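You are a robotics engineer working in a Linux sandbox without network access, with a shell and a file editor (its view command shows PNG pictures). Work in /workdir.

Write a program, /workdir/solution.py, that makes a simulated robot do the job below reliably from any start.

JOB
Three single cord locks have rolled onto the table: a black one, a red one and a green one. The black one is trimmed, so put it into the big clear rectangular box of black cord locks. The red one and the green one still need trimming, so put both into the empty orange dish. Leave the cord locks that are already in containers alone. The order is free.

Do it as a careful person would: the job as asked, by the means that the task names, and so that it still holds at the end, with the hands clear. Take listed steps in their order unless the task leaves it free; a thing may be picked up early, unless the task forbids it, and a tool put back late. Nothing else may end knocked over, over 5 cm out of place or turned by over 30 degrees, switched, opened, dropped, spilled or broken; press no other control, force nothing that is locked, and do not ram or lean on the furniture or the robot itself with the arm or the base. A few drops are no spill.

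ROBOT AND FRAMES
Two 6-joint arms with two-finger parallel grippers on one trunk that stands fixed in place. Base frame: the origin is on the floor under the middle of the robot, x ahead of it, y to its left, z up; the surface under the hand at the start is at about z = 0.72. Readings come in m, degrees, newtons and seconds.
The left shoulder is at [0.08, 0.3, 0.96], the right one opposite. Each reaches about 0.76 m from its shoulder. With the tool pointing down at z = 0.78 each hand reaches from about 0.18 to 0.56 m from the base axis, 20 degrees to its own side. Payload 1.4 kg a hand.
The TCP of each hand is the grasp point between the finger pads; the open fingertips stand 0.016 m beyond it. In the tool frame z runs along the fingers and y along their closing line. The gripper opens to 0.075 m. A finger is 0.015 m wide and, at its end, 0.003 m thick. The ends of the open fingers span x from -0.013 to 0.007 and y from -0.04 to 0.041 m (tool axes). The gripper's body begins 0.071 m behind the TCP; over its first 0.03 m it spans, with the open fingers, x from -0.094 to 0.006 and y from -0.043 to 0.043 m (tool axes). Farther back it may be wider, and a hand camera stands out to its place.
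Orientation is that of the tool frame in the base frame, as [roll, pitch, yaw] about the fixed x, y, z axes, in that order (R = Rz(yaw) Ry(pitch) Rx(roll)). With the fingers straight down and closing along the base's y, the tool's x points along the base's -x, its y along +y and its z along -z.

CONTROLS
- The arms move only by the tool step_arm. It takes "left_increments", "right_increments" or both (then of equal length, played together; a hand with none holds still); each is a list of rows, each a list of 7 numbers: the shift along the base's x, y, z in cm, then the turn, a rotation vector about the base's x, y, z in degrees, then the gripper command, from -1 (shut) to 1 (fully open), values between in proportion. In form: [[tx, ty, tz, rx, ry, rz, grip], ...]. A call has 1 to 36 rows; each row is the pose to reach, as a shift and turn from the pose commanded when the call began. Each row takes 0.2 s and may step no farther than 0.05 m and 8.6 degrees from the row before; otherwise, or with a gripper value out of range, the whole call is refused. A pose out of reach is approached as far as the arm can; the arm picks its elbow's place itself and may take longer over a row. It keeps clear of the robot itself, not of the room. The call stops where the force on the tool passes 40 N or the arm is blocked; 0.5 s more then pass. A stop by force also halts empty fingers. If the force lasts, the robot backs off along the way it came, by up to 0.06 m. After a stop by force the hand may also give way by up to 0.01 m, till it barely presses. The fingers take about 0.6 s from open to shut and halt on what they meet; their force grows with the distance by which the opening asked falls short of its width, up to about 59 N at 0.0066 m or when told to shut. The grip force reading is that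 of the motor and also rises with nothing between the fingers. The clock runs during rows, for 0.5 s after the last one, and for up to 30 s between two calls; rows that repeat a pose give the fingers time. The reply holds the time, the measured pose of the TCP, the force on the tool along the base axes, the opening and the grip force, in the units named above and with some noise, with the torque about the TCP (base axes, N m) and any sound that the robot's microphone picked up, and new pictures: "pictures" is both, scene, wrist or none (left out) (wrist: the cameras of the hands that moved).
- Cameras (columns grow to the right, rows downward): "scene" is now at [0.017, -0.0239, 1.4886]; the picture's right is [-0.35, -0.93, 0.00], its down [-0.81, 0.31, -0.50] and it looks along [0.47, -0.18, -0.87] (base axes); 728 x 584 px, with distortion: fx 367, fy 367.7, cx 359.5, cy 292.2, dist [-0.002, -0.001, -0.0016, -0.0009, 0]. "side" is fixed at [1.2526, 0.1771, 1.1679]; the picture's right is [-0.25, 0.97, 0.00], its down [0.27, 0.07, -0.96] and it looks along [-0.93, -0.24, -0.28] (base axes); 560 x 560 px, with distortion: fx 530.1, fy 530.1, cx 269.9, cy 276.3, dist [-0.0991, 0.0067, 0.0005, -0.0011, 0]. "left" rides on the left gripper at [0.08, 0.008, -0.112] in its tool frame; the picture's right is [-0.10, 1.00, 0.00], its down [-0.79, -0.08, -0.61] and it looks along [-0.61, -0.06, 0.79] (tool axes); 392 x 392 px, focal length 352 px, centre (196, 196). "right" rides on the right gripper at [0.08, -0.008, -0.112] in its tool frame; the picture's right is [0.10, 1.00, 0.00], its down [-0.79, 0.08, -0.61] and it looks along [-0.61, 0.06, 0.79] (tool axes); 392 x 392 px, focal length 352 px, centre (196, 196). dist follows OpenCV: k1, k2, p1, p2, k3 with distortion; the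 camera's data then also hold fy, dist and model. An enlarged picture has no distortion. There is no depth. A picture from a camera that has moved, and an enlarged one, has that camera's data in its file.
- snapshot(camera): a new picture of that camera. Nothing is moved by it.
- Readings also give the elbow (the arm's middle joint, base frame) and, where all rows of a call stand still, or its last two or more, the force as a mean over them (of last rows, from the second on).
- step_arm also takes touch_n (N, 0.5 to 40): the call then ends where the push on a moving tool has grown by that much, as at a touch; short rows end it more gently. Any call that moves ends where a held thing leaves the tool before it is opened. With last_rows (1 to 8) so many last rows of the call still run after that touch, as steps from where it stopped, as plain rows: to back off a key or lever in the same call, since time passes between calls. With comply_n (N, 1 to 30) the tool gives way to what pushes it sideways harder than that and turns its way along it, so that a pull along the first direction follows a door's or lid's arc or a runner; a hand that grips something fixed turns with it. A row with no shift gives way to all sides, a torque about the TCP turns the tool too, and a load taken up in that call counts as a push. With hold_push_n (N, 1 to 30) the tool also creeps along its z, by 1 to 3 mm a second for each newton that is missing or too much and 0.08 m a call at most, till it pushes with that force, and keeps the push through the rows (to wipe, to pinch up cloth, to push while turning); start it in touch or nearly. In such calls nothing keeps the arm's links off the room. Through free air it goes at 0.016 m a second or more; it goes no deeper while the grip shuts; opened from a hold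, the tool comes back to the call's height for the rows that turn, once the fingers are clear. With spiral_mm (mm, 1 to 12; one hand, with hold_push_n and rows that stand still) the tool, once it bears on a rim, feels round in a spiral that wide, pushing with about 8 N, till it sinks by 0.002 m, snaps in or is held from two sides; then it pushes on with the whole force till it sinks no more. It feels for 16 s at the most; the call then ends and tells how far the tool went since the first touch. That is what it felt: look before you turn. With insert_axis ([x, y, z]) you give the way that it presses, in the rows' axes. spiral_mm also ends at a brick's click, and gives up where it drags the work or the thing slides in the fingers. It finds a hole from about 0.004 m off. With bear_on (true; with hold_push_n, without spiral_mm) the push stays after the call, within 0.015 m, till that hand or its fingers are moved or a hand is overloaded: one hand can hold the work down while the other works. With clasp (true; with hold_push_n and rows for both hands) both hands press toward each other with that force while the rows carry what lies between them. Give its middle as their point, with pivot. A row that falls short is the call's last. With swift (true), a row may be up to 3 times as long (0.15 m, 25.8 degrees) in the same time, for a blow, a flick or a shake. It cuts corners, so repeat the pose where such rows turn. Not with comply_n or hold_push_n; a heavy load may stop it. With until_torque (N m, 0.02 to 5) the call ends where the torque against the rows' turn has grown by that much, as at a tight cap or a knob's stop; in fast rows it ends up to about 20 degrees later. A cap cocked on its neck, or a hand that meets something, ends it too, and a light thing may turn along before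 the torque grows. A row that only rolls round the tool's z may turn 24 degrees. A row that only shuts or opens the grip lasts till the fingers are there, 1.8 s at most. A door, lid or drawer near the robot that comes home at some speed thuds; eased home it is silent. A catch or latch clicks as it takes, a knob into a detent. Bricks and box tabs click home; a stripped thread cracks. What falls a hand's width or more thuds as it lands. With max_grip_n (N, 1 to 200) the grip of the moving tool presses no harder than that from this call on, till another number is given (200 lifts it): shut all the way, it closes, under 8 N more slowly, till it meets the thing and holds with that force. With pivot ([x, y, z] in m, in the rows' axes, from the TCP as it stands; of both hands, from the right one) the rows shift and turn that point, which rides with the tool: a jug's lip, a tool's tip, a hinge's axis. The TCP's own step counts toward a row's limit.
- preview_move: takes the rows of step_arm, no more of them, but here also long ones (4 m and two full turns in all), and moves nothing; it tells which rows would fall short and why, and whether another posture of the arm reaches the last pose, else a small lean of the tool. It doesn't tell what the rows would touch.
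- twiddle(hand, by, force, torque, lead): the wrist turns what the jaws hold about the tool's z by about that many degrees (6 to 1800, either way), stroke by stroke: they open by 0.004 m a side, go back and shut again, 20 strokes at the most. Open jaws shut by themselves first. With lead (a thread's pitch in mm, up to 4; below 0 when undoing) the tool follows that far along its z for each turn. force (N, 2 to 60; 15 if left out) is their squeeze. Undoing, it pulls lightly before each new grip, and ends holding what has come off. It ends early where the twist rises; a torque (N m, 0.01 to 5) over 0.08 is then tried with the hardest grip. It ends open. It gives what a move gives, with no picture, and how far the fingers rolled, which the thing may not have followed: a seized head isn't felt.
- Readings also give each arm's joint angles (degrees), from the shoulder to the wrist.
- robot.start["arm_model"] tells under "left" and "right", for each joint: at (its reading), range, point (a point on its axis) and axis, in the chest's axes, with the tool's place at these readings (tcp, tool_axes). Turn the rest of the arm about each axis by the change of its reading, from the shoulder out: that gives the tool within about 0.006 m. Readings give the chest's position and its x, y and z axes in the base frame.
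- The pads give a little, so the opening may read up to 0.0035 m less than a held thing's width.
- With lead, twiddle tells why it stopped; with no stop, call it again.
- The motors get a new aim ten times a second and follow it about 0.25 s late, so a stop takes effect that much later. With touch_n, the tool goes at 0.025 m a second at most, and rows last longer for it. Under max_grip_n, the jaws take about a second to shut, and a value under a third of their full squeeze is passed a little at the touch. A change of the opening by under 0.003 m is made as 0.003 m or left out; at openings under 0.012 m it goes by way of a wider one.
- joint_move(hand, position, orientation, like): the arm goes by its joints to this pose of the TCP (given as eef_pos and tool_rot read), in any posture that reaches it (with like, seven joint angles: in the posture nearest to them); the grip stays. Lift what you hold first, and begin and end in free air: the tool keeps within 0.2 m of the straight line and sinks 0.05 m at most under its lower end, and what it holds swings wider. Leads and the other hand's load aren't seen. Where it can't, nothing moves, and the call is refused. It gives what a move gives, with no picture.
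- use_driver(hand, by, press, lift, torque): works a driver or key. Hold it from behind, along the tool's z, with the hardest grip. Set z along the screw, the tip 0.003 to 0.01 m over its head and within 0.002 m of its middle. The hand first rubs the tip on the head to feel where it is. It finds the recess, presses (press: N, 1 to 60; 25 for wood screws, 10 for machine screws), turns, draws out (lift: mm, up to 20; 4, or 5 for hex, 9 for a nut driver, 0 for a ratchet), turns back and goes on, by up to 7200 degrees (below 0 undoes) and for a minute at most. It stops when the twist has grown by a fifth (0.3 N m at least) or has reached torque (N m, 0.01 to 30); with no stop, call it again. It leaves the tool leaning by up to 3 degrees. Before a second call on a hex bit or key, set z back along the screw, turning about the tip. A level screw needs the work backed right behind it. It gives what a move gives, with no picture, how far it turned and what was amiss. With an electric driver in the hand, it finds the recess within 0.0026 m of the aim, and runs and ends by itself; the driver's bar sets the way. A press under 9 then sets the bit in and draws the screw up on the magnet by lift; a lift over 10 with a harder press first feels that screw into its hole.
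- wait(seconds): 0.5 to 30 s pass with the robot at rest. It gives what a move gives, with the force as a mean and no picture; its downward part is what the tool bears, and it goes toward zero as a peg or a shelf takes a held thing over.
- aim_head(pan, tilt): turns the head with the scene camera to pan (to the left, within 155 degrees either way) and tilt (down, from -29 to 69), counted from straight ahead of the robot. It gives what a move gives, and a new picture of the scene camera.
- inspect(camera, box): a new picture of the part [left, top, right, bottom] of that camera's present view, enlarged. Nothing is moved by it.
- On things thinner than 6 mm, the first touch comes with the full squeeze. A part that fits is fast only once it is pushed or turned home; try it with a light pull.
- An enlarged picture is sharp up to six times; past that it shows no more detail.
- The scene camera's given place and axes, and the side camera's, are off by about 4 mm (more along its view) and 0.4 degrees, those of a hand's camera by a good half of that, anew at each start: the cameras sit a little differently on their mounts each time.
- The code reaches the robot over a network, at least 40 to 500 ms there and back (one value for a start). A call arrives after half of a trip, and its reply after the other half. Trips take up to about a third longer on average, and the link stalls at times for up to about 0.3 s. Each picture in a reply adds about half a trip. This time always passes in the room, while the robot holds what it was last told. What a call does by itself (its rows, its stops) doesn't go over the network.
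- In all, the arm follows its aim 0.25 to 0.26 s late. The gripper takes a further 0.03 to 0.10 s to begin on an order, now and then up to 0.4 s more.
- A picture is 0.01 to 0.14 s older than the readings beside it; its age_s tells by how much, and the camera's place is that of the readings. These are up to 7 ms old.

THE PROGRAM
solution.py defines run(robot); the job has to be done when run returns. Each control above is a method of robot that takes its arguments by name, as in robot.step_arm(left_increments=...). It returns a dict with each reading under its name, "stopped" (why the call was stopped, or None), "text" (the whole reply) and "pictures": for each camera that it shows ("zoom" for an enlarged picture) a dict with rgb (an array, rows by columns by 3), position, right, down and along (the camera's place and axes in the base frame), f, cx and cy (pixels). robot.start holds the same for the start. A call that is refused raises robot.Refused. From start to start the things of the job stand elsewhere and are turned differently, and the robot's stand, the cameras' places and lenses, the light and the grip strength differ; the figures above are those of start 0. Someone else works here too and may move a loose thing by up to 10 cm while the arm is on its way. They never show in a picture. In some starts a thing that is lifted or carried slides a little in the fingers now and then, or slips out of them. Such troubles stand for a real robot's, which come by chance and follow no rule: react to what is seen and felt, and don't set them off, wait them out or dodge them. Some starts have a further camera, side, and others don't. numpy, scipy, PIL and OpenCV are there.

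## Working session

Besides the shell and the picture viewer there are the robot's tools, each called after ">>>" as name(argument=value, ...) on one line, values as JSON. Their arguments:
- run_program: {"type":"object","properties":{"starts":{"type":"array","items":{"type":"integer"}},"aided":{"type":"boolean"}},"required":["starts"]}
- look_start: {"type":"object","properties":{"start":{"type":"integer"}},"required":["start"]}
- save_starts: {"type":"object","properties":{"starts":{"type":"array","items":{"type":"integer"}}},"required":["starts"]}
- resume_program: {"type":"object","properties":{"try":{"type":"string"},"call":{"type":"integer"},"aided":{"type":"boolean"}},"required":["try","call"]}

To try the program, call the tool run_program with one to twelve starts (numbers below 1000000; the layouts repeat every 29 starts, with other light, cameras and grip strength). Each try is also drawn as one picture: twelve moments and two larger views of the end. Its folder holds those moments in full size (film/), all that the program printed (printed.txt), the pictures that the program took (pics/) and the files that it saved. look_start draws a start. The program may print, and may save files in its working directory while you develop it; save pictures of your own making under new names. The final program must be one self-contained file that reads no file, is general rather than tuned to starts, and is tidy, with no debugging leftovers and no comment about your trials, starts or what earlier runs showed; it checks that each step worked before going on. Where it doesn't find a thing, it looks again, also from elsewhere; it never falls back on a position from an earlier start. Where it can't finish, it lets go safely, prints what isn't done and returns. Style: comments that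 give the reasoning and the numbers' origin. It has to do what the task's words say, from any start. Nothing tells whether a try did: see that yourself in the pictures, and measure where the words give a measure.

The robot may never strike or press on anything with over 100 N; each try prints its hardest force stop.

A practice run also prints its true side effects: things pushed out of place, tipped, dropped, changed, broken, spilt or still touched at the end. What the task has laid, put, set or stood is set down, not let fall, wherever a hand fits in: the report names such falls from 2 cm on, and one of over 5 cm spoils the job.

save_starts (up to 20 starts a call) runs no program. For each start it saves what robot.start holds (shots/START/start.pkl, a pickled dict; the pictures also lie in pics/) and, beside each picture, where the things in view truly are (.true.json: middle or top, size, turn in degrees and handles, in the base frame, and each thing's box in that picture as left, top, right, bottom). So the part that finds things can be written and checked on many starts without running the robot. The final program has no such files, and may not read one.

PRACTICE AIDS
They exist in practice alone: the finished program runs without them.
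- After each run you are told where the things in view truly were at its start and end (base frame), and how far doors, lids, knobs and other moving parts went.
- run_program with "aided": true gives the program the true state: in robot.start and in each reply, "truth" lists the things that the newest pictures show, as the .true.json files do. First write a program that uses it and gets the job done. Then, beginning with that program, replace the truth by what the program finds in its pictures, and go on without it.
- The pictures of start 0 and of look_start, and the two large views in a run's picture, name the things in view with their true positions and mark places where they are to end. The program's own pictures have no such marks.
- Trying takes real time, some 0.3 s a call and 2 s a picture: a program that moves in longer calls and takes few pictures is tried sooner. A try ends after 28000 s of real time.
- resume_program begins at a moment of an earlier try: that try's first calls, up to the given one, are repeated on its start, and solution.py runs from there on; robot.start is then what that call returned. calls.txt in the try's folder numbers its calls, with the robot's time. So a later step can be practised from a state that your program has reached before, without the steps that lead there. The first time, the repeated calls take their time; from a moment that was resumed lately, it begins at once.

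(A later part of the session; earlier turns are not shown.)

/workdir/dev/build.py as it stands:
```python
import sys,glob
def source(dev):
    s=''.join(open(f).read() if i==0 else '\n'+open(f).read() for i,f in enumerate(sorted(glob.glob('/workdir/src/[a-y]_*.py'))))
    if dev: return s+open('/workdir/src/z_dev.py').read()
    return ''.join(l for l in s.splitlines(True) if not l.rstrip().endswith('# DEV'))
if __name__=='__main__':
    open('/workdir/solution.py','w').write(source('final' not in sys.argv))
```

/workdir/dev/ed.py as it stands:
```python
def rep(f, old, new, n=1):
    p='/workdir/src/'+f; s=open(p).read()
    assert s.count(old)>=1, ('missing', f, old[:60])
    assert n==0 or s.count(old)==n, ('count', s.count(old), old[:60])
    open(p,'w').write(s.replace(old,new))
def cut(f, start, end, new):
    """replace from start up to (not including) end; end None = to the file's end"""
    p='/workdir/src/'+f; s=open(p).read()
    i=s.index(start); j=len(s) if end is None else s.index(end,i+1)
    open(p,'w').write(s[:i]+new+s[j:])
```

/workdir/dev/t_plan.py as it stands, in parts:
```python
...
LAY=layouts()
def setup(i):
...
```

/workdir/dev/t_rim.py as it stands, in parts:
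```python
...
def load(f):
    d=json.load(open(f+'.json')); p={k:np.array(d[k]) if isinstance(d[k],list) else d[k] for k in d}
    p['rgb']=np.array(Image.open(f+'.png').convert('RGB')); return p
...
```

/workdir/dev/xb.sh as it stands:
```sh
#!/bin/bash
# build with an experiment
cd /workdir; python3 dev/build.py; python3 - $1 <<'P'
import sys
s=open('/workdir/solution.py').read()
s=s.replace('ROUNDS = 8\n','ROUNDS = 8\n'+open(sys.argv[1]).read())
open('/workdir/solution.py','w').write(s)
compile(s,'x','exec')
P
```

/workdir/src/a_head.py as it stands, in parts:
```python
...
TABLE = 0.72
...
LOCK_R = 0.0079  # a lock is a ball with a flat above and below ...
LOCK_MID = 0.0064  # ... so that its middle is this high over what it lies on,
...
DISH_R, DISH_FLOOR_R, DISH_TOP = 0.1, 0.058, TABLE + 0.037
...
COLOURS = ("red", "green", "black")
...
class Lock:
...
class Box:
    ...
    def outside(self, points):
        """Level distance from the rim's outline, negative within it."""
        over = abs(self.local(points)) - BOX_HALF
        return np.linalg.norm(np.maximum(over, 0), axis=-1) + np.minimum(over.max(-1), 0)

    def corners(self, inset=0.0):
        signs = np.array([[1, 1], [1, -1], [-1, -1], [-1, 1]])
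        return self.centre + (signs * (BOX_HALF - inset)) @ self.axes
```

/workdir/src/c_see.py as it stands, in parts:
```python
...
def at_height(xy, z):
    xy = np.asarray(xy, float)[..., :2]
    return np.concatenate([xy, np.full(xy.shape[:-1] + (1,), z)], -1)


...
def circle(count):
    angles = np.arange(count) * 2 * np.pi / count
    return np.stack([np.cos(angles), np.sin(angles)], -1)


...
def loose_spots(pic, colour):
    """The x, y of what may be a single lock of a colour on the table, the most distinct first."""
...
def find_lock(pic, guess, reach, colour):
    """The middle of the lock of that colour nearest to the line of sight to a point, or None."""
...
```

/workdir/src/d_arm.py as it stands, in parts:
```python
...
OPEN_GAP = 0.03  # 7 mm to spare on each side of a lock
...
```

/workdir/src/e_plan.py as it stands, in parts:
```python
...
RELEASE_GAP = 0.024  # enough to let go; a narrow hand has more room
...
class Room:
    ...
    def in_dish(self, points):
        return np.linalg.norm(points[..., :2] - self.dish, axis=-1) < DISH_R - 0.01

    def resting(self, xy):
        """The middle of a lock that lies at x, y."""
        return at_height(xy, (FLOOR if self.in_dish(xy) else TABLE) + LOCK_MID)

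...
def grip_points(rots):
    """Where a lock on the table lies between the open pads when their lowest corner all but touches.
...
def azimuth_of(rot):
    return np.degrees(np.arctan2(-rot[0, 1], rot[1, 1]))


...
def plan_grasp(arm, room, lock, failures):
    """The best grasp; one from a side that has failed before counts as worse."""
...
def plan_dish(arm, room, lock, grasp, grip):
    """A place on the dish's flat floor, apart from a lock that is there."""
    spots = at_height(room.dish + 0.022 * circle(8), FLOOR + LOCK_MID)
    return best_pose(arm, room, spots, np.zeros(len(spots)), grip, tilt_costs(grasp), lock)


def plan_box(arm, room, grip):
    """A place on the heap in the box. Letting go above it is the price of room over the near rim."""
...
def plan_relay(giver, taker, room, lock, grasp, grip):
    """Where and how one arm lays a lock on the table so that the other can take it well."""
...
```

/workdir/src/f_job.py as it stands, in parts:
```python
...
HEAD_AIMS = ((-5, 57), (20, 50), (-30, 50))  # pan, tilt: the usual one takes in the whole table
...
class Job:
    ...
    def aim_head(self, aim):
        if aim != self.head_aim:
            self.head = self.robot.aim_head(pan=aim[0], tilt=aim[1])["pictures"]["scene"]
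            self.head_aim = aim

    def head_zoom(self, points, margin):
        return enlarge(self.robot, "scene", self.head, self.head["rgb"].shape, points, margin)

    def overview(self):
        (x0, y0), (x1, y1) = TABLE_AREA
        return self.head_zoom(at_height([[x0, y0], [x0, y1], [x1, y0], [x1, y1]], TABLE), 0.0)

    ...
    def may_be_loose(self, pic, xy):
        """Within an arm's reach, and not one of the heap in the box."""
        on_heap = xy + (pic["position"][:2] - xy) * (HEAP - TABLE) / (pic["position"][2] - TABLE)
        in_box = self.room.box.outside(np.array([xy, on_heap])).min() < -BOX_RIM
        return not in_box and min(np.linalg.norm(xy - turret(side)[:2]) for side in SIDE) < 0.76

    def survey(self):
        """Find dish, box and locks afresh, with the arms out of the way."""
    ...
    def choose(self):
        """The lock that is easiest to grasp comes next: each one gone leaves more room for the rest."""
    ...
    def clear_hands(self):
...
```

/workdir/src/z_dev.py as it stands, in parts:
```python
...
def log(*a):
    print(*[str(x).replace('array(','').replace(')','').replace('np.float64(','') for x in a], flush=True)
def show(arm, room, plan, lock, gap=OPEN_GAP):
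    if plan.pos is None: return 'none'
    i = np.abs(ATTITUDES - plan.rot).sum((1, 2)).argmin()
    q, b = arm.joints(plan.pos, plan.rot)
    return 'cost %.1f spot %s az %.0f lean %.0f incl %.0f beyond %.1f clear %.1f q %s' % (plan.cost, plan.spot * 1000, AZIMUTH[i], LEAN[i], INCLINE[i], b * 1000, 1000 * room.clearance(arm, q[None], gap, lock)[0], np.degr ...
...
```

>>> run_program(starts=[4,19,24], aided=true)

```text
start 4: the program ran to its end; ended at 403 s after 227 calls; force stops 0; side effects: none; picture: runs/040_start4/film.png
truly, at the start (base frame, m): cord lock middle [0.672, 0.07, 0.726], turned -169.0 degrees; storage box middle [0.634, -0.203, 0.788], turned -28.0 degrees; cord lock middle [0.509, 0.13, 0.726], turned 29.0 degrees; plastic dish middle [0.295, -0.022, 0.739], turned -80.0 degrees; cord lock middle [0.436, 0.036, 0.726], turned -33.0 degrees; red cord lock plunger middle [0.515, 0.134, 0.726], slid to -0.0 (shut 0.0, open 0.003); power bank plug middle [0.377, 0.356, 0.548], turned 136.0 degrees; power lead middle [0.451, 0.311, 0.547]; record key middle [0.512, 0.317, 0.561], slid to -0.0 (shut 0.0, open 0.001); carrying loop middle [0.44, 0.35, 0.535]; kitchen scale middle [0.595, -0.565, 0.729], turned -90.0 degrees; recorder fan middle [0.54, 0.334, 0.553], turned to 0.0 degrees (shut 0.0, open 360.0); power bank middle [0.424, 0.421, 0.54], turned 136.0 degrees; recorder plug middle [0.543, 0.29, 0.55], turned 156.0 degrees; data recorder middle [0.548, 0.333, 0.54], turned 156.0 degrees; camera lead middle [0.573, 0.404, 0.506]
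truly, at the end (base frame, m): cord lock middle [0.629, -0.21, 0.765], turned 13.0 degrees; storage box middle [0.634, -0.203, 0.788], turned -28.0 degrees; cord lock middle [0.273, -0.002, 0.73], turned -25.0 degrees; plastic dish middle [0.295, -0.022, 0.739], turned -80.0 degrees; cord lock middle [0.309, -0.03, 0.73], turned -58.0 degrees; kitchen scale middle [0.595, -0.565, 0.729], turned -90.0 degrees; sanding block middle [0.55, -0.715, 0.735], turned -178.0 degrees; power bank plug middle [0.377, 0.356, 0.548], turned 136.0 degrees; power bank middle [0.424, 0.421, 0.54], turned 136.0 degrees; carrying loop middle [0.44, 0.35, 0.535]; power lead middle [0.451, 0.311, 0.547]; record key middle [0.512, 0.317, 0.561], slid to -0.0 (shut 0.0, open 0.001); rubber stamp middle [0.525, -0.795, 0.759], turned -180.0 degrees; recorder fan middle [0.54, 0.334, 0.553], turned to 0.0 degrees (shut 0.0, open 360.0); data recorder middle [0.548, 0.333, 0.54], turned 156.0 degrees; recorder plug middle [0.543, 0.29, 0.55], turned 156.0 degrees
truly, parts that move: red cord lock plunger slides from 0 (shut) to 3 (open) mm: -0 at the start, -0 to -0 on the way, -0 at the end; record key slides from 0 (shut) to 1 (open) mm: -0 at the start, -0 to -0 on the way, -0 at the end; recorder fan turns from 0 (shut) to 360 (open) degrees: 0 at the start, 0 to 0 on the way, 0 at the end; kitchen scale tare button slides from 0 (shut) to 2 (open) mm: -0 at the start, -0 to -0 on the way, -0 at the end; power bank key slides from 0 (shut) to 1 (open) mm: -0 at the start, -0 to -0 on the way, -0 at the end; green cord lock plunger slides from 0 (shut) to 3 (open) mm: -0 at the start, -0 to -0 on the way, -0 at the end; black cord lock plunger slides from 0 (shut) to 3 (open) mm: -0 at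 the start, -0 to -0 on the way, -0 at the end
Done: the black cord lock is in the box, the red and the green one are in the dish.

start 19: the program ran to its end; ended at 252 s after 193 calls; force stops 0; side effects: none; picture: runs/040_start19/film.png
truly, at the start (base frame, m): cord lock middle [0.651, 0.105, 0.726], turned 154.0 degrees; storage box middle [0.692, -0.126, 0.788], turned -104.0 degrees; cord lock middle [0.584, 0.172, 0.726], turned 100.0 degrees; plastic dish middle [0.361, 0.07, 0.739], turned 56.0 degrees; cord lock middle [0.529, 0.12, 0.726], turned -7.0 degrees; red cord lock plunger middle [0.583, 0.179, 0.726], slid to -0.0 (shut 0.0, open 0.003); green cord lock plunger middle [0.536, 0.119, 0.726], slid to -0.0 (shut 0.0, open 0.003); power bank key middle [0.419, 0.394, 0.561], slid to -0.0 (shut 0.0, open 0.001); power bank plug middle [0.427, 0.356, 0.548], turned 136.0 degrees; power lead middle [0.501, 0.311, 0.547]; carrying loop middle [0.49, 0.35, 0.535]; power bank middle [0.474, 0.421, 0.54], turned 136.0 degrees; recorder fan middle [0.59, 0.334, 0.553], turned to 0.0 degrees (shut 0.0, open 360.0); kitchen scale tare button middle [0.559, -0.62, 0.739], slid to -0.0 (shut 0.0, open 0.002); recorder plug middle [0.593, 0.29, 0.55], turned 156.0 degrees; kitchen scale middle [0.645, -0.565, 0.729], turned -90.0 degrees
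truly, at the end (base frame, m): cord lock middle [0.683, -0.076, 0.763], turned 49.0 degrees; storage box middle [0.692, -0.126, 0.788], turned -104.0 degrees; cord lock middle [0.367, 0.088, 0.73], turned 64.0 degrees; plastic dish middle [0.361, 0.07, 0.739], turned 56.0 degrees; cord lock middle [0.374, 0.058, 0.73], turned -36.0 degrees; kitchen scale middle [0.645, -0.565, 0.729], turned -90.0 degrees; power bank key middle [0.419, 0.394, 0.561], slid to -0.0 (shut 0.0, open 0.001); power bank plug middle [0.427, 0.356, 0.548], turned 136.0 degrees; power bank middle [0.474, 0.421, 0.54], turned 136.0 degrees; red cord lock plunger middle [0.371, 0.094, 0.73], slid to -0.0 (shut 0.0, open 0.003); sanding block middle [0.6, -0.715, 0.735], turned -178.0 degrees; carrying loop middle [0.49, 0.35, 0.535]; power lead middle [0.501, 0.311, 0.547]; green cord lock plunger middle [0.38, 0.053, 0.73], slid to -0.0 (shut 0.0, open 0.003)
truly, parts that move: red cord lock plunger slides from 0 (shut) to 3 (open) mm: -0 at the start, -0 to -0 on the way, -0 at the end; green cord lock plunger slides from 0 (shut) to 3 (open) mm: -0 at the start, -0 to -0 on the way, -0 at the end; power bank key slides from 0 (shut) to 1 (open) mm: -0 at the start, -0 to -0 on the way, -0 at the end; recorder fan turns from 0 (shut) to 360 (open) degrees: 0 at the start, 0 to 0 on the way, 0 at the end; kitchen scale tare button slides from 0 (shut) to 2 (open) mm: -0 at the start, -0 to -0 on the way, -0 at the end; record key slides from 0 (shut) to 1 (open) mm: -0 at the start, -0 to -0 on the way, -0 at the end; black cord lock plunger slides from 0 (shut) to 3 (open) mm: -0 at the start, -0 to -0 on the way, -0 at the end
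Done: the black cord lock is in the box, the red and the green one are in the dish.

start 24: the program ran to its end; ended at 346 s after 204 calls; force stops 0; side effects: none; picture: runs/040_start24/film.png
truly, at the start (base frame, m): cord lock middle [0.585, 0.028, 0.726], turned -87.0 degrees; storage box middle [0.666, -0.185, 0.788], turned 93.0 degrees; cord lock middle [0.63, 0.087, 0.726], turned 75.0 degrees; plastic dish middle [0.373, -0.215, 0.739], turned -95.0 degrees; cord lock middle [0.616, 0.124, 0.726], turned 165.0 degrees; power bank key middle [0.419, 0.394, 0.561], slid to -0.0 (shut 0.0, open 0.001); power bank plug middle [0.427, 0.356, 0.548], turned 136.0 degrees; red cord lock plunger middle [0.632, 0.094, 0.726], slid to -0.0 (shut 0.0, open 0.003); power lead middle [0.501, 0.311, 0.547]; record key middle [0.562, 0.317, 0.561], slid to -0.0 (shut 0.0, open 0.001); carrying loop middle [0.49, 0.35, 0.535]; power bank middle [0.474, 0.421, 0.54], turned 136.0 degrees; recorder fan middle [0.59, 0.334, 0.553], turned to 0.0 degrees (shut 0.0, open 360.0); kitchen scale tare button middle [0.559, -0.62, 0.739], slid to -0.0 (shut 0.0, open 0.002); recorder plug middle [0.593, 0.29, 0.55], turned 156.0 degrees; kitchen scale middle [0.645, -0.565, 0.729], turned -90.0 degrees
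truly, at the end (base frame, m): cord lock middle [0.697, -0.166, 0.759], turned -24.0 degrees; storage box middle [0.666, -0.185, 0.788], turned 93.0 degrees; cord lock middle [0.365, -0.232, 0.73], turned 64.0 degrees; plastic dish middle [0.372, -0.211, 0.739], turned -94.0 degrees; cord lock middle [0.366, -0.183, 0.73], turned 135.0 degrees; red cord lock plunger middle [0.368, -0.225, 0.73], slid to -0.0 (shut 0.0, open 0.003); kitchen scale tare button middle [0.559, -0.62, 0.739], slid to -0.0 (shut 0.0, open 0.002); green cord lock plunger middle [0.361, -0.178, 0.73], slid to -0.0 (shut 0.0, open 0.003); kitchen scale middle [0.645, -0.565, 0.729], turned -90.0 degrees; power bank key middle [0.419, 0.394, 0.561], slid to -0.0 (shut 0.0, open 0.001); power bank plug middle [0.427, 0.356, 0.548], turned 136.0 degrees; power bank middle [0.474, 0.421, 0.54], turned 136.0 degrees; sanding block middle [0.6, -0.715, 0.735], turned -178.0 degrees; carrying loop middle [0.49, 0.35, 0.535]; power lead middle [0.501, 0.311, 0.547]; record key middle [0.562, 0.317, 0.561], slid to -0.0 (shut 0.0, open 0.001)
truly, parts that move: power bank key slides from 0 (shut) to 1 (open) mm: -0 at the start, -0 to -0 on the way, -0 at the end; red cord lock plunger slides from 0 (shut) to 3 (open) mm: -0 at the start, -0 to -0 on the way, -0 at the end; record key slides from 0 (shut) to 1 (open) mm: -0 at the start, -0 to -0 on the way, -0 at the end; recorder fan turns from 0 (shut) to 360 (open) degrees: 0 at the start, 0 to 0 on the way, 0 at the end; kitchen scale tare button slides from 0 (shut) to 2 (open) mm: -0 at the start, -0 to -0 on the way, -0 at the end; green cord lock plunger slides from 0 (shut) to 3 (open) mm: -0 at the start, -0 to -0 on the way, -0 at the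 end; black cord lock plunger slides from 0 (shut) to 3 (open) mm: -0 at the start, -0 to -0 on the way, -0 at the end
Done: the black cord lock is in the box, the red and the green one are in the dish.
```

```bash
cd /workdir && for r in runs/040*; do grep "BLIND\|survey\|options" $r/out.txt | sed 's/survey dish.*\] [-0-9.]* \[(/survey (/; s/ 726.4//g; s/  */ /g' | cut -c1-150; done; cat dev/t_plan.py
```

```text
BLIND red
survey ('black', [657.6, 100.8,], 160.0, ('green', [534.5, 116.3,], 352.0, ('red', [578.4, 182.5,], 104.0] {'red', 'green', 'black'}
options red [(1.2, 'left', 'to_dish', (17.8, 'right', 'to_dish']
survey ('red', [371.6, 84.3, 730.4], 64.0, ('black', [657.6, 100.8,], 156.0, ('green', [534.5, 116.3,], 352.0] {'green', 'black'}
options green [(1.5, 'left', 'to_dish', (5.6, 'right', 'to_dish']
survey ('green', [378.2, 54.1, 730.4], 324.0, ('red', [371.5, 84.3, 730.4], 64.0, ('black', [657.6, 100.8,], 156.0] {'black'}
options black [(8.2, 'left', 'to_table', (22.3, 'left', 'to_box']
survey ('green', [378.2, 54.1, 730.4], 324.0, ('red', [371.5, 84.3, 730.4], 64.0, ('black', [474.5, -72.1,], 80.0] {'black'}
options black [(1.1, 'right', 'to_box', (6.5, 'left', 'to_table', (20.0, 'left', 'to_box']
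survey ('green', [378.2, 54.1, 730.4], 324.0, ('red', [371.5, 84.3, 730.4], 64.0] set(
BLIND green
survey ('black', [583.6, 28.9,], 272.0, ('red', [629.2, 88.2,], 80.0, ('green', [608.5, 103.7,], 164.0] {'green', 'red', 'black'}
options green [(1.6, 'left', 'to_dish', (13.6, 'right', 'to_dish']
survey ('green', [ 362.2, -183.3, 730.4], 132.0, ('black', [583.5, 28.9,], 272.0, ('red', [629.1, 88.2,], 80.0] {'red', 'black'}
options black [(4.7, 'left', 'to_table', (6.3, 'right', 'to_box', (17.5, 'left', 'to_box']
survey ('green', [ 362.2, -183.3, 730.4], 132.0, ('black', [598.6, 44.3,], 356.0, ('red', [629.1, 88.1,], 80.0] {'red', 'black'}
options black [(2.4, 'right', 'to_box', (8.7, 'left', 'to_table', (17.9, 'left', 'to_box']
survey ('green', [ 362.2, -183.3, 730.4], 132.0, ('red', [629.1, 88.2,], 80.0] {'red'}
options red [(3.0, 'left', 'to_dish', (12.2, 'right', 'to_dish']
survey ('green', [ 361.3, -182.9, 730.4], 132.0, ('red', [ 359.4, -232.5, 730.4], 64.0] set(
BLIND green
survey ('black', [667.3, 66.7,], 192.0, ('red', [505.0, 126.1,], 32.0, ('green', [418.8, 36.4,], 320.0] {'red', 'green', 'black'}
options red [(1.2, 'left', 'to_dish', (1.5, 'right', 'to_dish']
survey ('red', [271.3, -5.5, 730.4], 332.0, ('black', [667.3, 66.8,], 192.0, ('green', [437.4, 20.6,], 320.0] {'black', 'green'}
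options green [(1.7, 'left', 'to_dish', (1.8, 'right', 'to_dish']
survey ('green', [306.7, -34.0, 730.4], 300.0, ('red', [271.1, -5.6, 730.4], 332.0, ('black', [667.4, 66.7,], 192.0] {'black'}
options black [(4.1, 'left', 'to_table', (19.4, 'left', 'to_box', (35.2, 'right', 'to_box']
survey ('green', [306.7, -34.0, 730.4], 300.0, ('red', [271.2, -5.6, 730.4], 332.0, ('black', [472.3, 52.4,], 220.0] {'black'}
options black [(0.5, 'right', 'to_box', (5.1, 'left', 'to_table', (21.1, 'left', 'to_box']
survey ('green', [306.7, -34.0, 730.4], 300.0, ('red', [271.4, -5.7, 730.4], 332.0] set(
import sys,pickle,json,time
sys.path.insert(0,'/workdir/dev')
from build import source
from kin import layouts
exec(source(True))
_log=log
class R: pass
LAY=layouts()
def setup(i):
    global log
    r=R(); r.start=pickle.load(open(f'/workdir/shots/{i}/start.pkl','rb')); l=LAY[i]
    log=lambda *a:None
    j=Job(r); y=np.radians(l['box']['yaw'])
    box=Box(np.array(l['box']['centre'][:2]),np.array([[np.cos(y),np.sin(y)],[-np.sin(y),np.cos(y)]]))
    locks=[Lock(c,np.array(t['centre']),t['yaw'],True) for c,t in zip(('black','red','green'),l['locks'])]
    j.room=Room(np.array(l['dish']['centre'][:2]),box,locks)
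    j.room.table=ConvexHull([*box.corners(.02),*(j.room.dish+DISH_FLOOR_R*circle(12)),*[k.pos[:2] for k in locks]])
    return j
if __name__=='__main__':
  for i in map(int,sys.argv[1:]):
    j=setup(i); room=j.room; t0=time.time(); print('==',i,end=' ')
    while room.locks:
        l,arm,d=j.choose()
        g=plan_grasp(arm,room,l,[]); c=g.cost; G=grip_points(g.rot)
        sh=lambda p,gap=OPEN_GAP:show(arm,room,p,l,gap).split(' q ')[0].replace('cost ','c').replace('spot ','').replace('lean ','L').replace('incl ','I').replace('beyond ','b').replace('clear ','cl').replace('az ','A').replace('.0','')
        if d==j.to_dish: p=plan_dish(arm,room,l,g,G)
        elif d==j.to_box: p=plan_box(arm,room,G)
        else: p=plan_relay(arm,j.arms[1-j.arms.index(arm)],room,l,g,G)
        if d!=j.to_dish or c>4: print(l.colour[0],arm.side[0],sh(g),'>',d.__name__[3:],sh(p,RELEASE_GAP if d==j.to_box else OPEN_GAP))
        if d==j.to_table: l.pos=p.spot; l.plunger+=azimuth_of(p.rot)-azimuth_of(g.rot)
        else: room.locks=[k for k in room.locks if k is not l]
```

```bash
cd /workdir && python3 - <<'E'
import sys; sys.path.insert(0,'dev')
from ed import *
rep('e_plan.py','''        return np.linalg.norm(points[..., :2] - self.dish, axis=-1) < DISH_R - 0.01
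''','''        """A lock rolls down onto the floor; one that is farther out lies under the sloping wall."""
        return np.linalg.norm(points[..., :2] - self.dish, axis=-1) < DISH_FLOOR_R + 2 * LOCK_R
''')
E
cat > /tmp/t.py <<'E'
import sys,glob,json
sys.path.insert(0,'/workdir/dev')
from t_plan import *
for i in range(29):
    j=setup(i); room=j.room; off=None
    for f in glob.glob(f'/workdir/shots/{i}/pics/*.true.json'):
        d=json.load(open(f)); d=d if isinstance(d,list) else d.get('things',d)
        for t in d:
            if t['name']=='kitchen scale': off=np.array(t['centre'][:2])-[0.595,-0.565]
    P=np.array([l.pos for l in room.locks])
    mm=lambda v:np.round(np.array(v)*1000).astype(int).tolist()
    print(i,mm(off) if off is not None else None,'box',mm(room.box.centre-off),int(LAY[i]['box']['yaw']),'dish',mm(room.dish-off),'locks',mm(P[:,:2]-off),'tobox',mm(room.box.outside(P)),'todish',mm(np.linalg.norm(P[:,:2]-room.dish,axis=1).min()))
E
python3 /tmp/t.py
```

```text
0 [0, -50] box [673, -182] -7 dish [331, 67] locks [[600, 29], [518, 46], [577, 137]] tobox [58, 70, 162] todish 188
1 [0, 0] box [740, -105] -174 dish [381, -83] locks [[658, 189], [569, 212], [459, 152]] tobox [158, 191, 172] todish 248
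2 [-50, 50] box [681, -83] -9 dish [328, 81] locks [[532, 125], [563, 211], [525, 164]] tobox [46, 130, 85] todish 209
3 [0, -50] box [662, -234] -97 dish [311, 8] locks [[570, 122], [561, 81], [548, 49]] tobox [186, 144, 111] todish 241
4 [0, 0] box [634, -203] -28 dish [295, -22] locks [[672, 70], [509, 130], [436, 36]] tobox [116, 144, 131] todish 152
5 [0, 50] box [693, -242] -174 dish [351, -89] locks [[587, 53], [571, -19], [518, 42]] tobox [162, 92, 158] todish 212
6 [0, 0] box [614, -121] -78 dish [294, -44] locks [[614, 89], [581, 190], [406, 199]] tobox [49, 155, 200] todish 268
7 [0, 0] box [692, -130] -14 dish [341, 33] locks [[606, 87], [663, 221], [510, 145]] tobox [47, 191, 118] todish 203
8 [0, 0] box [604, -105] -174 dish [303, -44] locks [[588, 204], [539, 106], [487, 183]] tobox [166, 74, 156] todish 280
9 [0, 50] box [681, -38] 0 dish [384, 68] locks [[734, 182], [622, 239], [478, 225]] tobox [78, 134, 129] todish 183
10 [0, 50] box [681, -174] -94 dish [337, 99] locks [[555, 106], [595, 53], [613, 174]] tobox [114, 64, 186] todish 218
11 [50, 50] box [622, -167] -98 dish [309, 70] locks [[470, 193], [518, 106], [593, 146]] tobox [188, 99, 149] todish 203
12 [0, 50] box [623, -105] -174 dish [317, 40] locks [[502, 100], [507, 222], [403, 196]] tobox [74, 195, 182] todish 178
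13 [0, 50] box [704, -117] 108 dish [394, 6] locks [[703, 134], [629, 216], [508, 190]] tobox [83, 183, 196] todish 216
14 [0, 0] box [662, -47] -84 dish [295, 139] locks [[737, 209], [585, 235], [443, 57]] tobox [90, 132, 64] todish 169
15 [0, 0] box [593, -164] 78 dish [288, -5] locks [[585, 136], [498, 197], [470, 74]] tobox [135, 179, 58] todish 198
16 [0, 0] box [561, -96] -85 dish [288, 10] locks [[611, 173], [462, 167], [365, 234]] tobox [107, 114, 191] todish 234
17 [0, 0] box [662, -64] -177 dish [367, 162] locks [[559, 136], [505, 176], [616, 210]] tobox [63, 105, 134] todish 139
18 [0, 50] box [721, -76] 174 dish [330, 66] locks [[681, 238], [469, 212], [609, 133]] tobox [166, 171, 54] todish 202
19 [50, 0] box [642, -126] -104 dish [311, 70] locks [[601, 105], [534, 172], [479, 120]] tobox [58, 112, 86] todish 175
20 [0, -50] box [652, -229] 109 dish [298, -33] locks [[624, 117], [532, 188], [546, 70]] tobox [180, 277, 161] todish 269
21 [0, -50] box [704, -93] 179 dish [349, 120] locks [[733, 129], [491, 182], [683, 91]] tobox [80, 143, 41] todish 155Traceback (most recent call last):
  File "/tmp/t.py", line 12, in <module>
    print(i,mm(off) if off is not None else None,'box',mm(room.box.centre-off),int(LAY[i]['box']['yaw']),'dish',mm(room.dish-off),'locks',mm(P[:,:2]-off),'tobox',mm(room.box.outside(P)),'todish',mm(np.linalg.norm(P[:,:2]-room.dish,axis=1).min()))
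                                                          ~~~~~~~~~~~~~~~^~~~
TypeError: unsupported operand type(s) for -: 'float' and 'NoneType'
```

```bash
cd /workdir && cat > dev/t_syn.py <<'E'
import sys
sys.path.insert(0,'/workdir/dev')
import t_plan
from t_plan import *
from multiprocessing import Pool
def make(seed):
    rng=np.random.default_rng(seed); j=setup(0)
    off=np.array([rng.choice([-.05,0,.05],p=[.05,.75,.2]),rng.choice([-.05,0,.05])])
    y=np.radians(rng.choice([0,90])+np.clip(rng.normal(0,12),-30,30))
    box=Box(np.array([rng.uniform(.57,.74 if off[0]<=0 else .69),rng.uniform(-.24,-.04)])+off,np.array([[np.cos(y),np.sin(y)],[-np.sin(y),np.cos(y)]]))
    while True:
        dish=np.array([rng.uniform(.285,.395),rng.uniform(-.2,.16)])+off
        if box.outside(dish)>0.11: break
    locks=[]
    for c in ('black','red','green'):
        while True:
            p=np.array([rng.uniform(.38,.74 if off[0]<=0 else .69),rng.uniform(-.02,.24)])+off
            if 0.04<box.outside(p)<0.28 and np.linalg.norm(p-dish)>0.135 and all(np.linalg.norm(p-l.pos[:2])>0.033 for l in locks): break
        locks.append(Lock(c,at_height(p,TABLE+LOCK_MID),rng.uniform(0,360),True))
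    j.room=Room(dish,box,locks)
    j.room.table=ConvexHull([*box.corners(.02),*(dish+DISH_FLOOR_R*circle(12)),*[k.pos[:2] for k in locks]])
    return j
def one(seed):
    j=make(seed); room=j.room; out=[]; worst=0
    head='%d box %s %d dish %s'%(seed,(room.box.centre*1000).round().astype(int),np.degrees(np.arctan2(*room.box.axes[0,::-1])),(room.dish*1000).round().astype(int))
    while room.locks:
        try: l,arm,d=j.choose()
        except Setback:
            out.append('FAIL %s'%[(k.colour,(k.pos[:2]*1000).round().astype(int).tolist(),int(room.box.outside(k.pos)*1000),[round(float(plan_grasp(a,room,k,[]).cost),1) for a in j.arms]) for k in room.locks]); worst=99; break
        g=plan_grasp(arm,room,l,[]); G=grip_points(g.rot)
        sh=lambda p,gap=OPEN_GAP:show(arm,room,p,l,gap).split(' q ')[0].replace('cost ','c').replace('spot ','').replace('lean ','L').replace('incl ','I').replace('beyond ','b').replace('clear ','cl').replace('az ','A').replace('.0','')
        if d==j.to_dish: p=plan_dish(arm,room,l,g,G)
        elif d==j.to_box: p=plan_box(arm,room,G)
        else: p=plan_relay(arm,j.arms[1-j.arms.index(arm)],room,l,g,G)
        if g.cost>9: out.append('%s %s grasp %s'%(l.colour[0],arm.side[0],sh(g)))
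        if p.cost>9: out.append('%s %s %s %s'%(l.colour[0],arm.side[0],d.__name__,sh(p,RELEASE_GAP)))
        worst=max(worst,g.cost,p.cost)
        if d==j.to_table: l.pos=p.spot; l.plunger+=azimuth_of(p.rot)-azimuth_of(g.rot); j.relays+=1
        else: room.locks=[k for k in room.locks if k is not l]
    return worst,head,out
if __name__=='__main__':
    W=[]
    with Pool(2) as P:
        for w,h,o in P.imap(one,range(int(sys.argv[1]),int(sys.argv[2]))):
            W.append(w)
            if o: print(h,' | '.join(o),flush=True)
    print(np.percentile(W,[50,75,90,95]))
E
OMP_NUM_THREADS=1 timeout 560 python3 dev/t_syn.py 0 80
```

```text
5 box [ 654 -279] 87 dish [ 377 -103] b l grasp c17.8 [739.7  99.6 726.4] A-30 L52 I14 b-1.6 cl9.6
10 box [ 638 -187] -9 dish [350  -2] g l grasp c31 [711 -11.2 726.4] A-8 L52 I-21 b4.5 cl6.1
12 box [ 600 -120] 98 dish [310  91] g l grasp c11.1 [713.9  97.3 726.4] A-22 L50 I-7 b-9.7 cl6.6
13 box [ 651 -175] 101 dish [439  71] b l grasp c13.2 [735.3 104.4 726.4] A-38 L52 I14 b-7 cl9.6 | b l to_box c11.5 [ 623.3 -102.6  779.4] A-75 L40 I28 b-7.8 cl7.1
17 box [ 664 -247] -6 dish [377 -96] g l grasp c9.6 [739.3 146.4 726.4] A-15 L52 I7 b-8.1 cl7
20 box [ 659 -208] 16 dish [ 293 -214] b l grasp c10.6 [735.1 110.5 726.4] A-22 L52 I7 b-4.3 cl7
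28 box [ 624 -280] 87 dish [371  65] b l grasp c14 [724.8  68.5 726.4] A-38 L52 I14 b-6.6 cl9.6
39 box [ 622 -174] 92 dish [310  89] g l grasp c9.1 [731.4 136.4 726.4] A-22 L50 I7 b-8.3 cl12.4
41 box [719 -20] 89 dish [373  34] b l to_box c11.7 [653.3  56 769.4] A0 L35 I-7 b-4.1 cl2.6
48 box [ 688 -110] 92 dish [380  12] b l to_table c11.5 [ 475 -100  726.4] A-60 L20 I14 b-15.5 cl19.1
49 box [676 -59] 92 dish [286 129] b l grasp c9.4 [738.5 162.4 726.4] A0 L50 I-7 b-6.9 cl10.5
50 box [ 735 -143] 98 dish [ 356 -127] r l grasp c9.8 [735.2 133.3 726.4] A-30 L52 I7 b-8.7 cl7
54 box [ 668 -273] 104 dish [335 -10] b l grasp c12.7 [715.4  53.4 726.4] A-30 L52 I7 b-5.3 cl7 | g r grasp c29.9 [719.9 -15.4 726.4] A30 L52 I-14 b10.7 cl9.6
55 box [648 -91] 86 dish [389 -28] r l grasp c9 [734 126.3 726.4] A-30 L52 I7 b-8.3 cl7
64 box [658 -18] 72 dish [344 205] r l grasp c9.1 [727.6 175.3 726.4] A-22 L50 I-7 b-9.5 cl8
76 box [ 707 -224] 101 dish [369   2] b l grasp c23.2 [729.7  38 726.4] A-45 L52 I21 b0.9 cl11.8
78 box [ 712 -216] 85 dish [ 348 -113] r l grasp c12.1 [686.1  -5.5 726.4] A-30 L52 I0 b-6.6 cl4.1
[ 3.9  6.6 11.5 14.2]
```

```bash
cd /workdir && cat > exp/false.py <<'E'
# practice only: give every candidate spot a close look and list those that pass
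def _run(robot):
    job = Job(robot); job.clear_hands(); job.survey()
    room = job.room
    for aim in (HEAD_AIMS[0], HEAD_AIMS[2]):
        job.aim_head(aim); pic = job.overview()
        for colour in (COLOURS if aim == HEAD_AIMS[0] else ['black']):
            spots = [xy for xy in loose_spots(pic, colour) if job.may_be_loose(pic, xy)]
            for xy in spots[:6 if colour == 'black' else 3]:
                if min(np.linalg.norm(xy - l.pos[:2]) for l in room.locks) < 0.012: continue
                guess = room.resting(xy); close = job.head_zoom(guess[None], 0.05)
                middle = find_lock(close, guess, LOCK_R, colour)
                scale = None if middle is None else (guess[2] - close["position"][2]) / (middle - close["position"])[2]
                log('CAND', colour, xy * 1000, scale)
                if scale is not None and abs(scale - 1) < 0.13: print('Setback FALSE', colour, xy * 1000, scale)
E
dev/xb.sh exp/false.py
```

```text
(no output)
```

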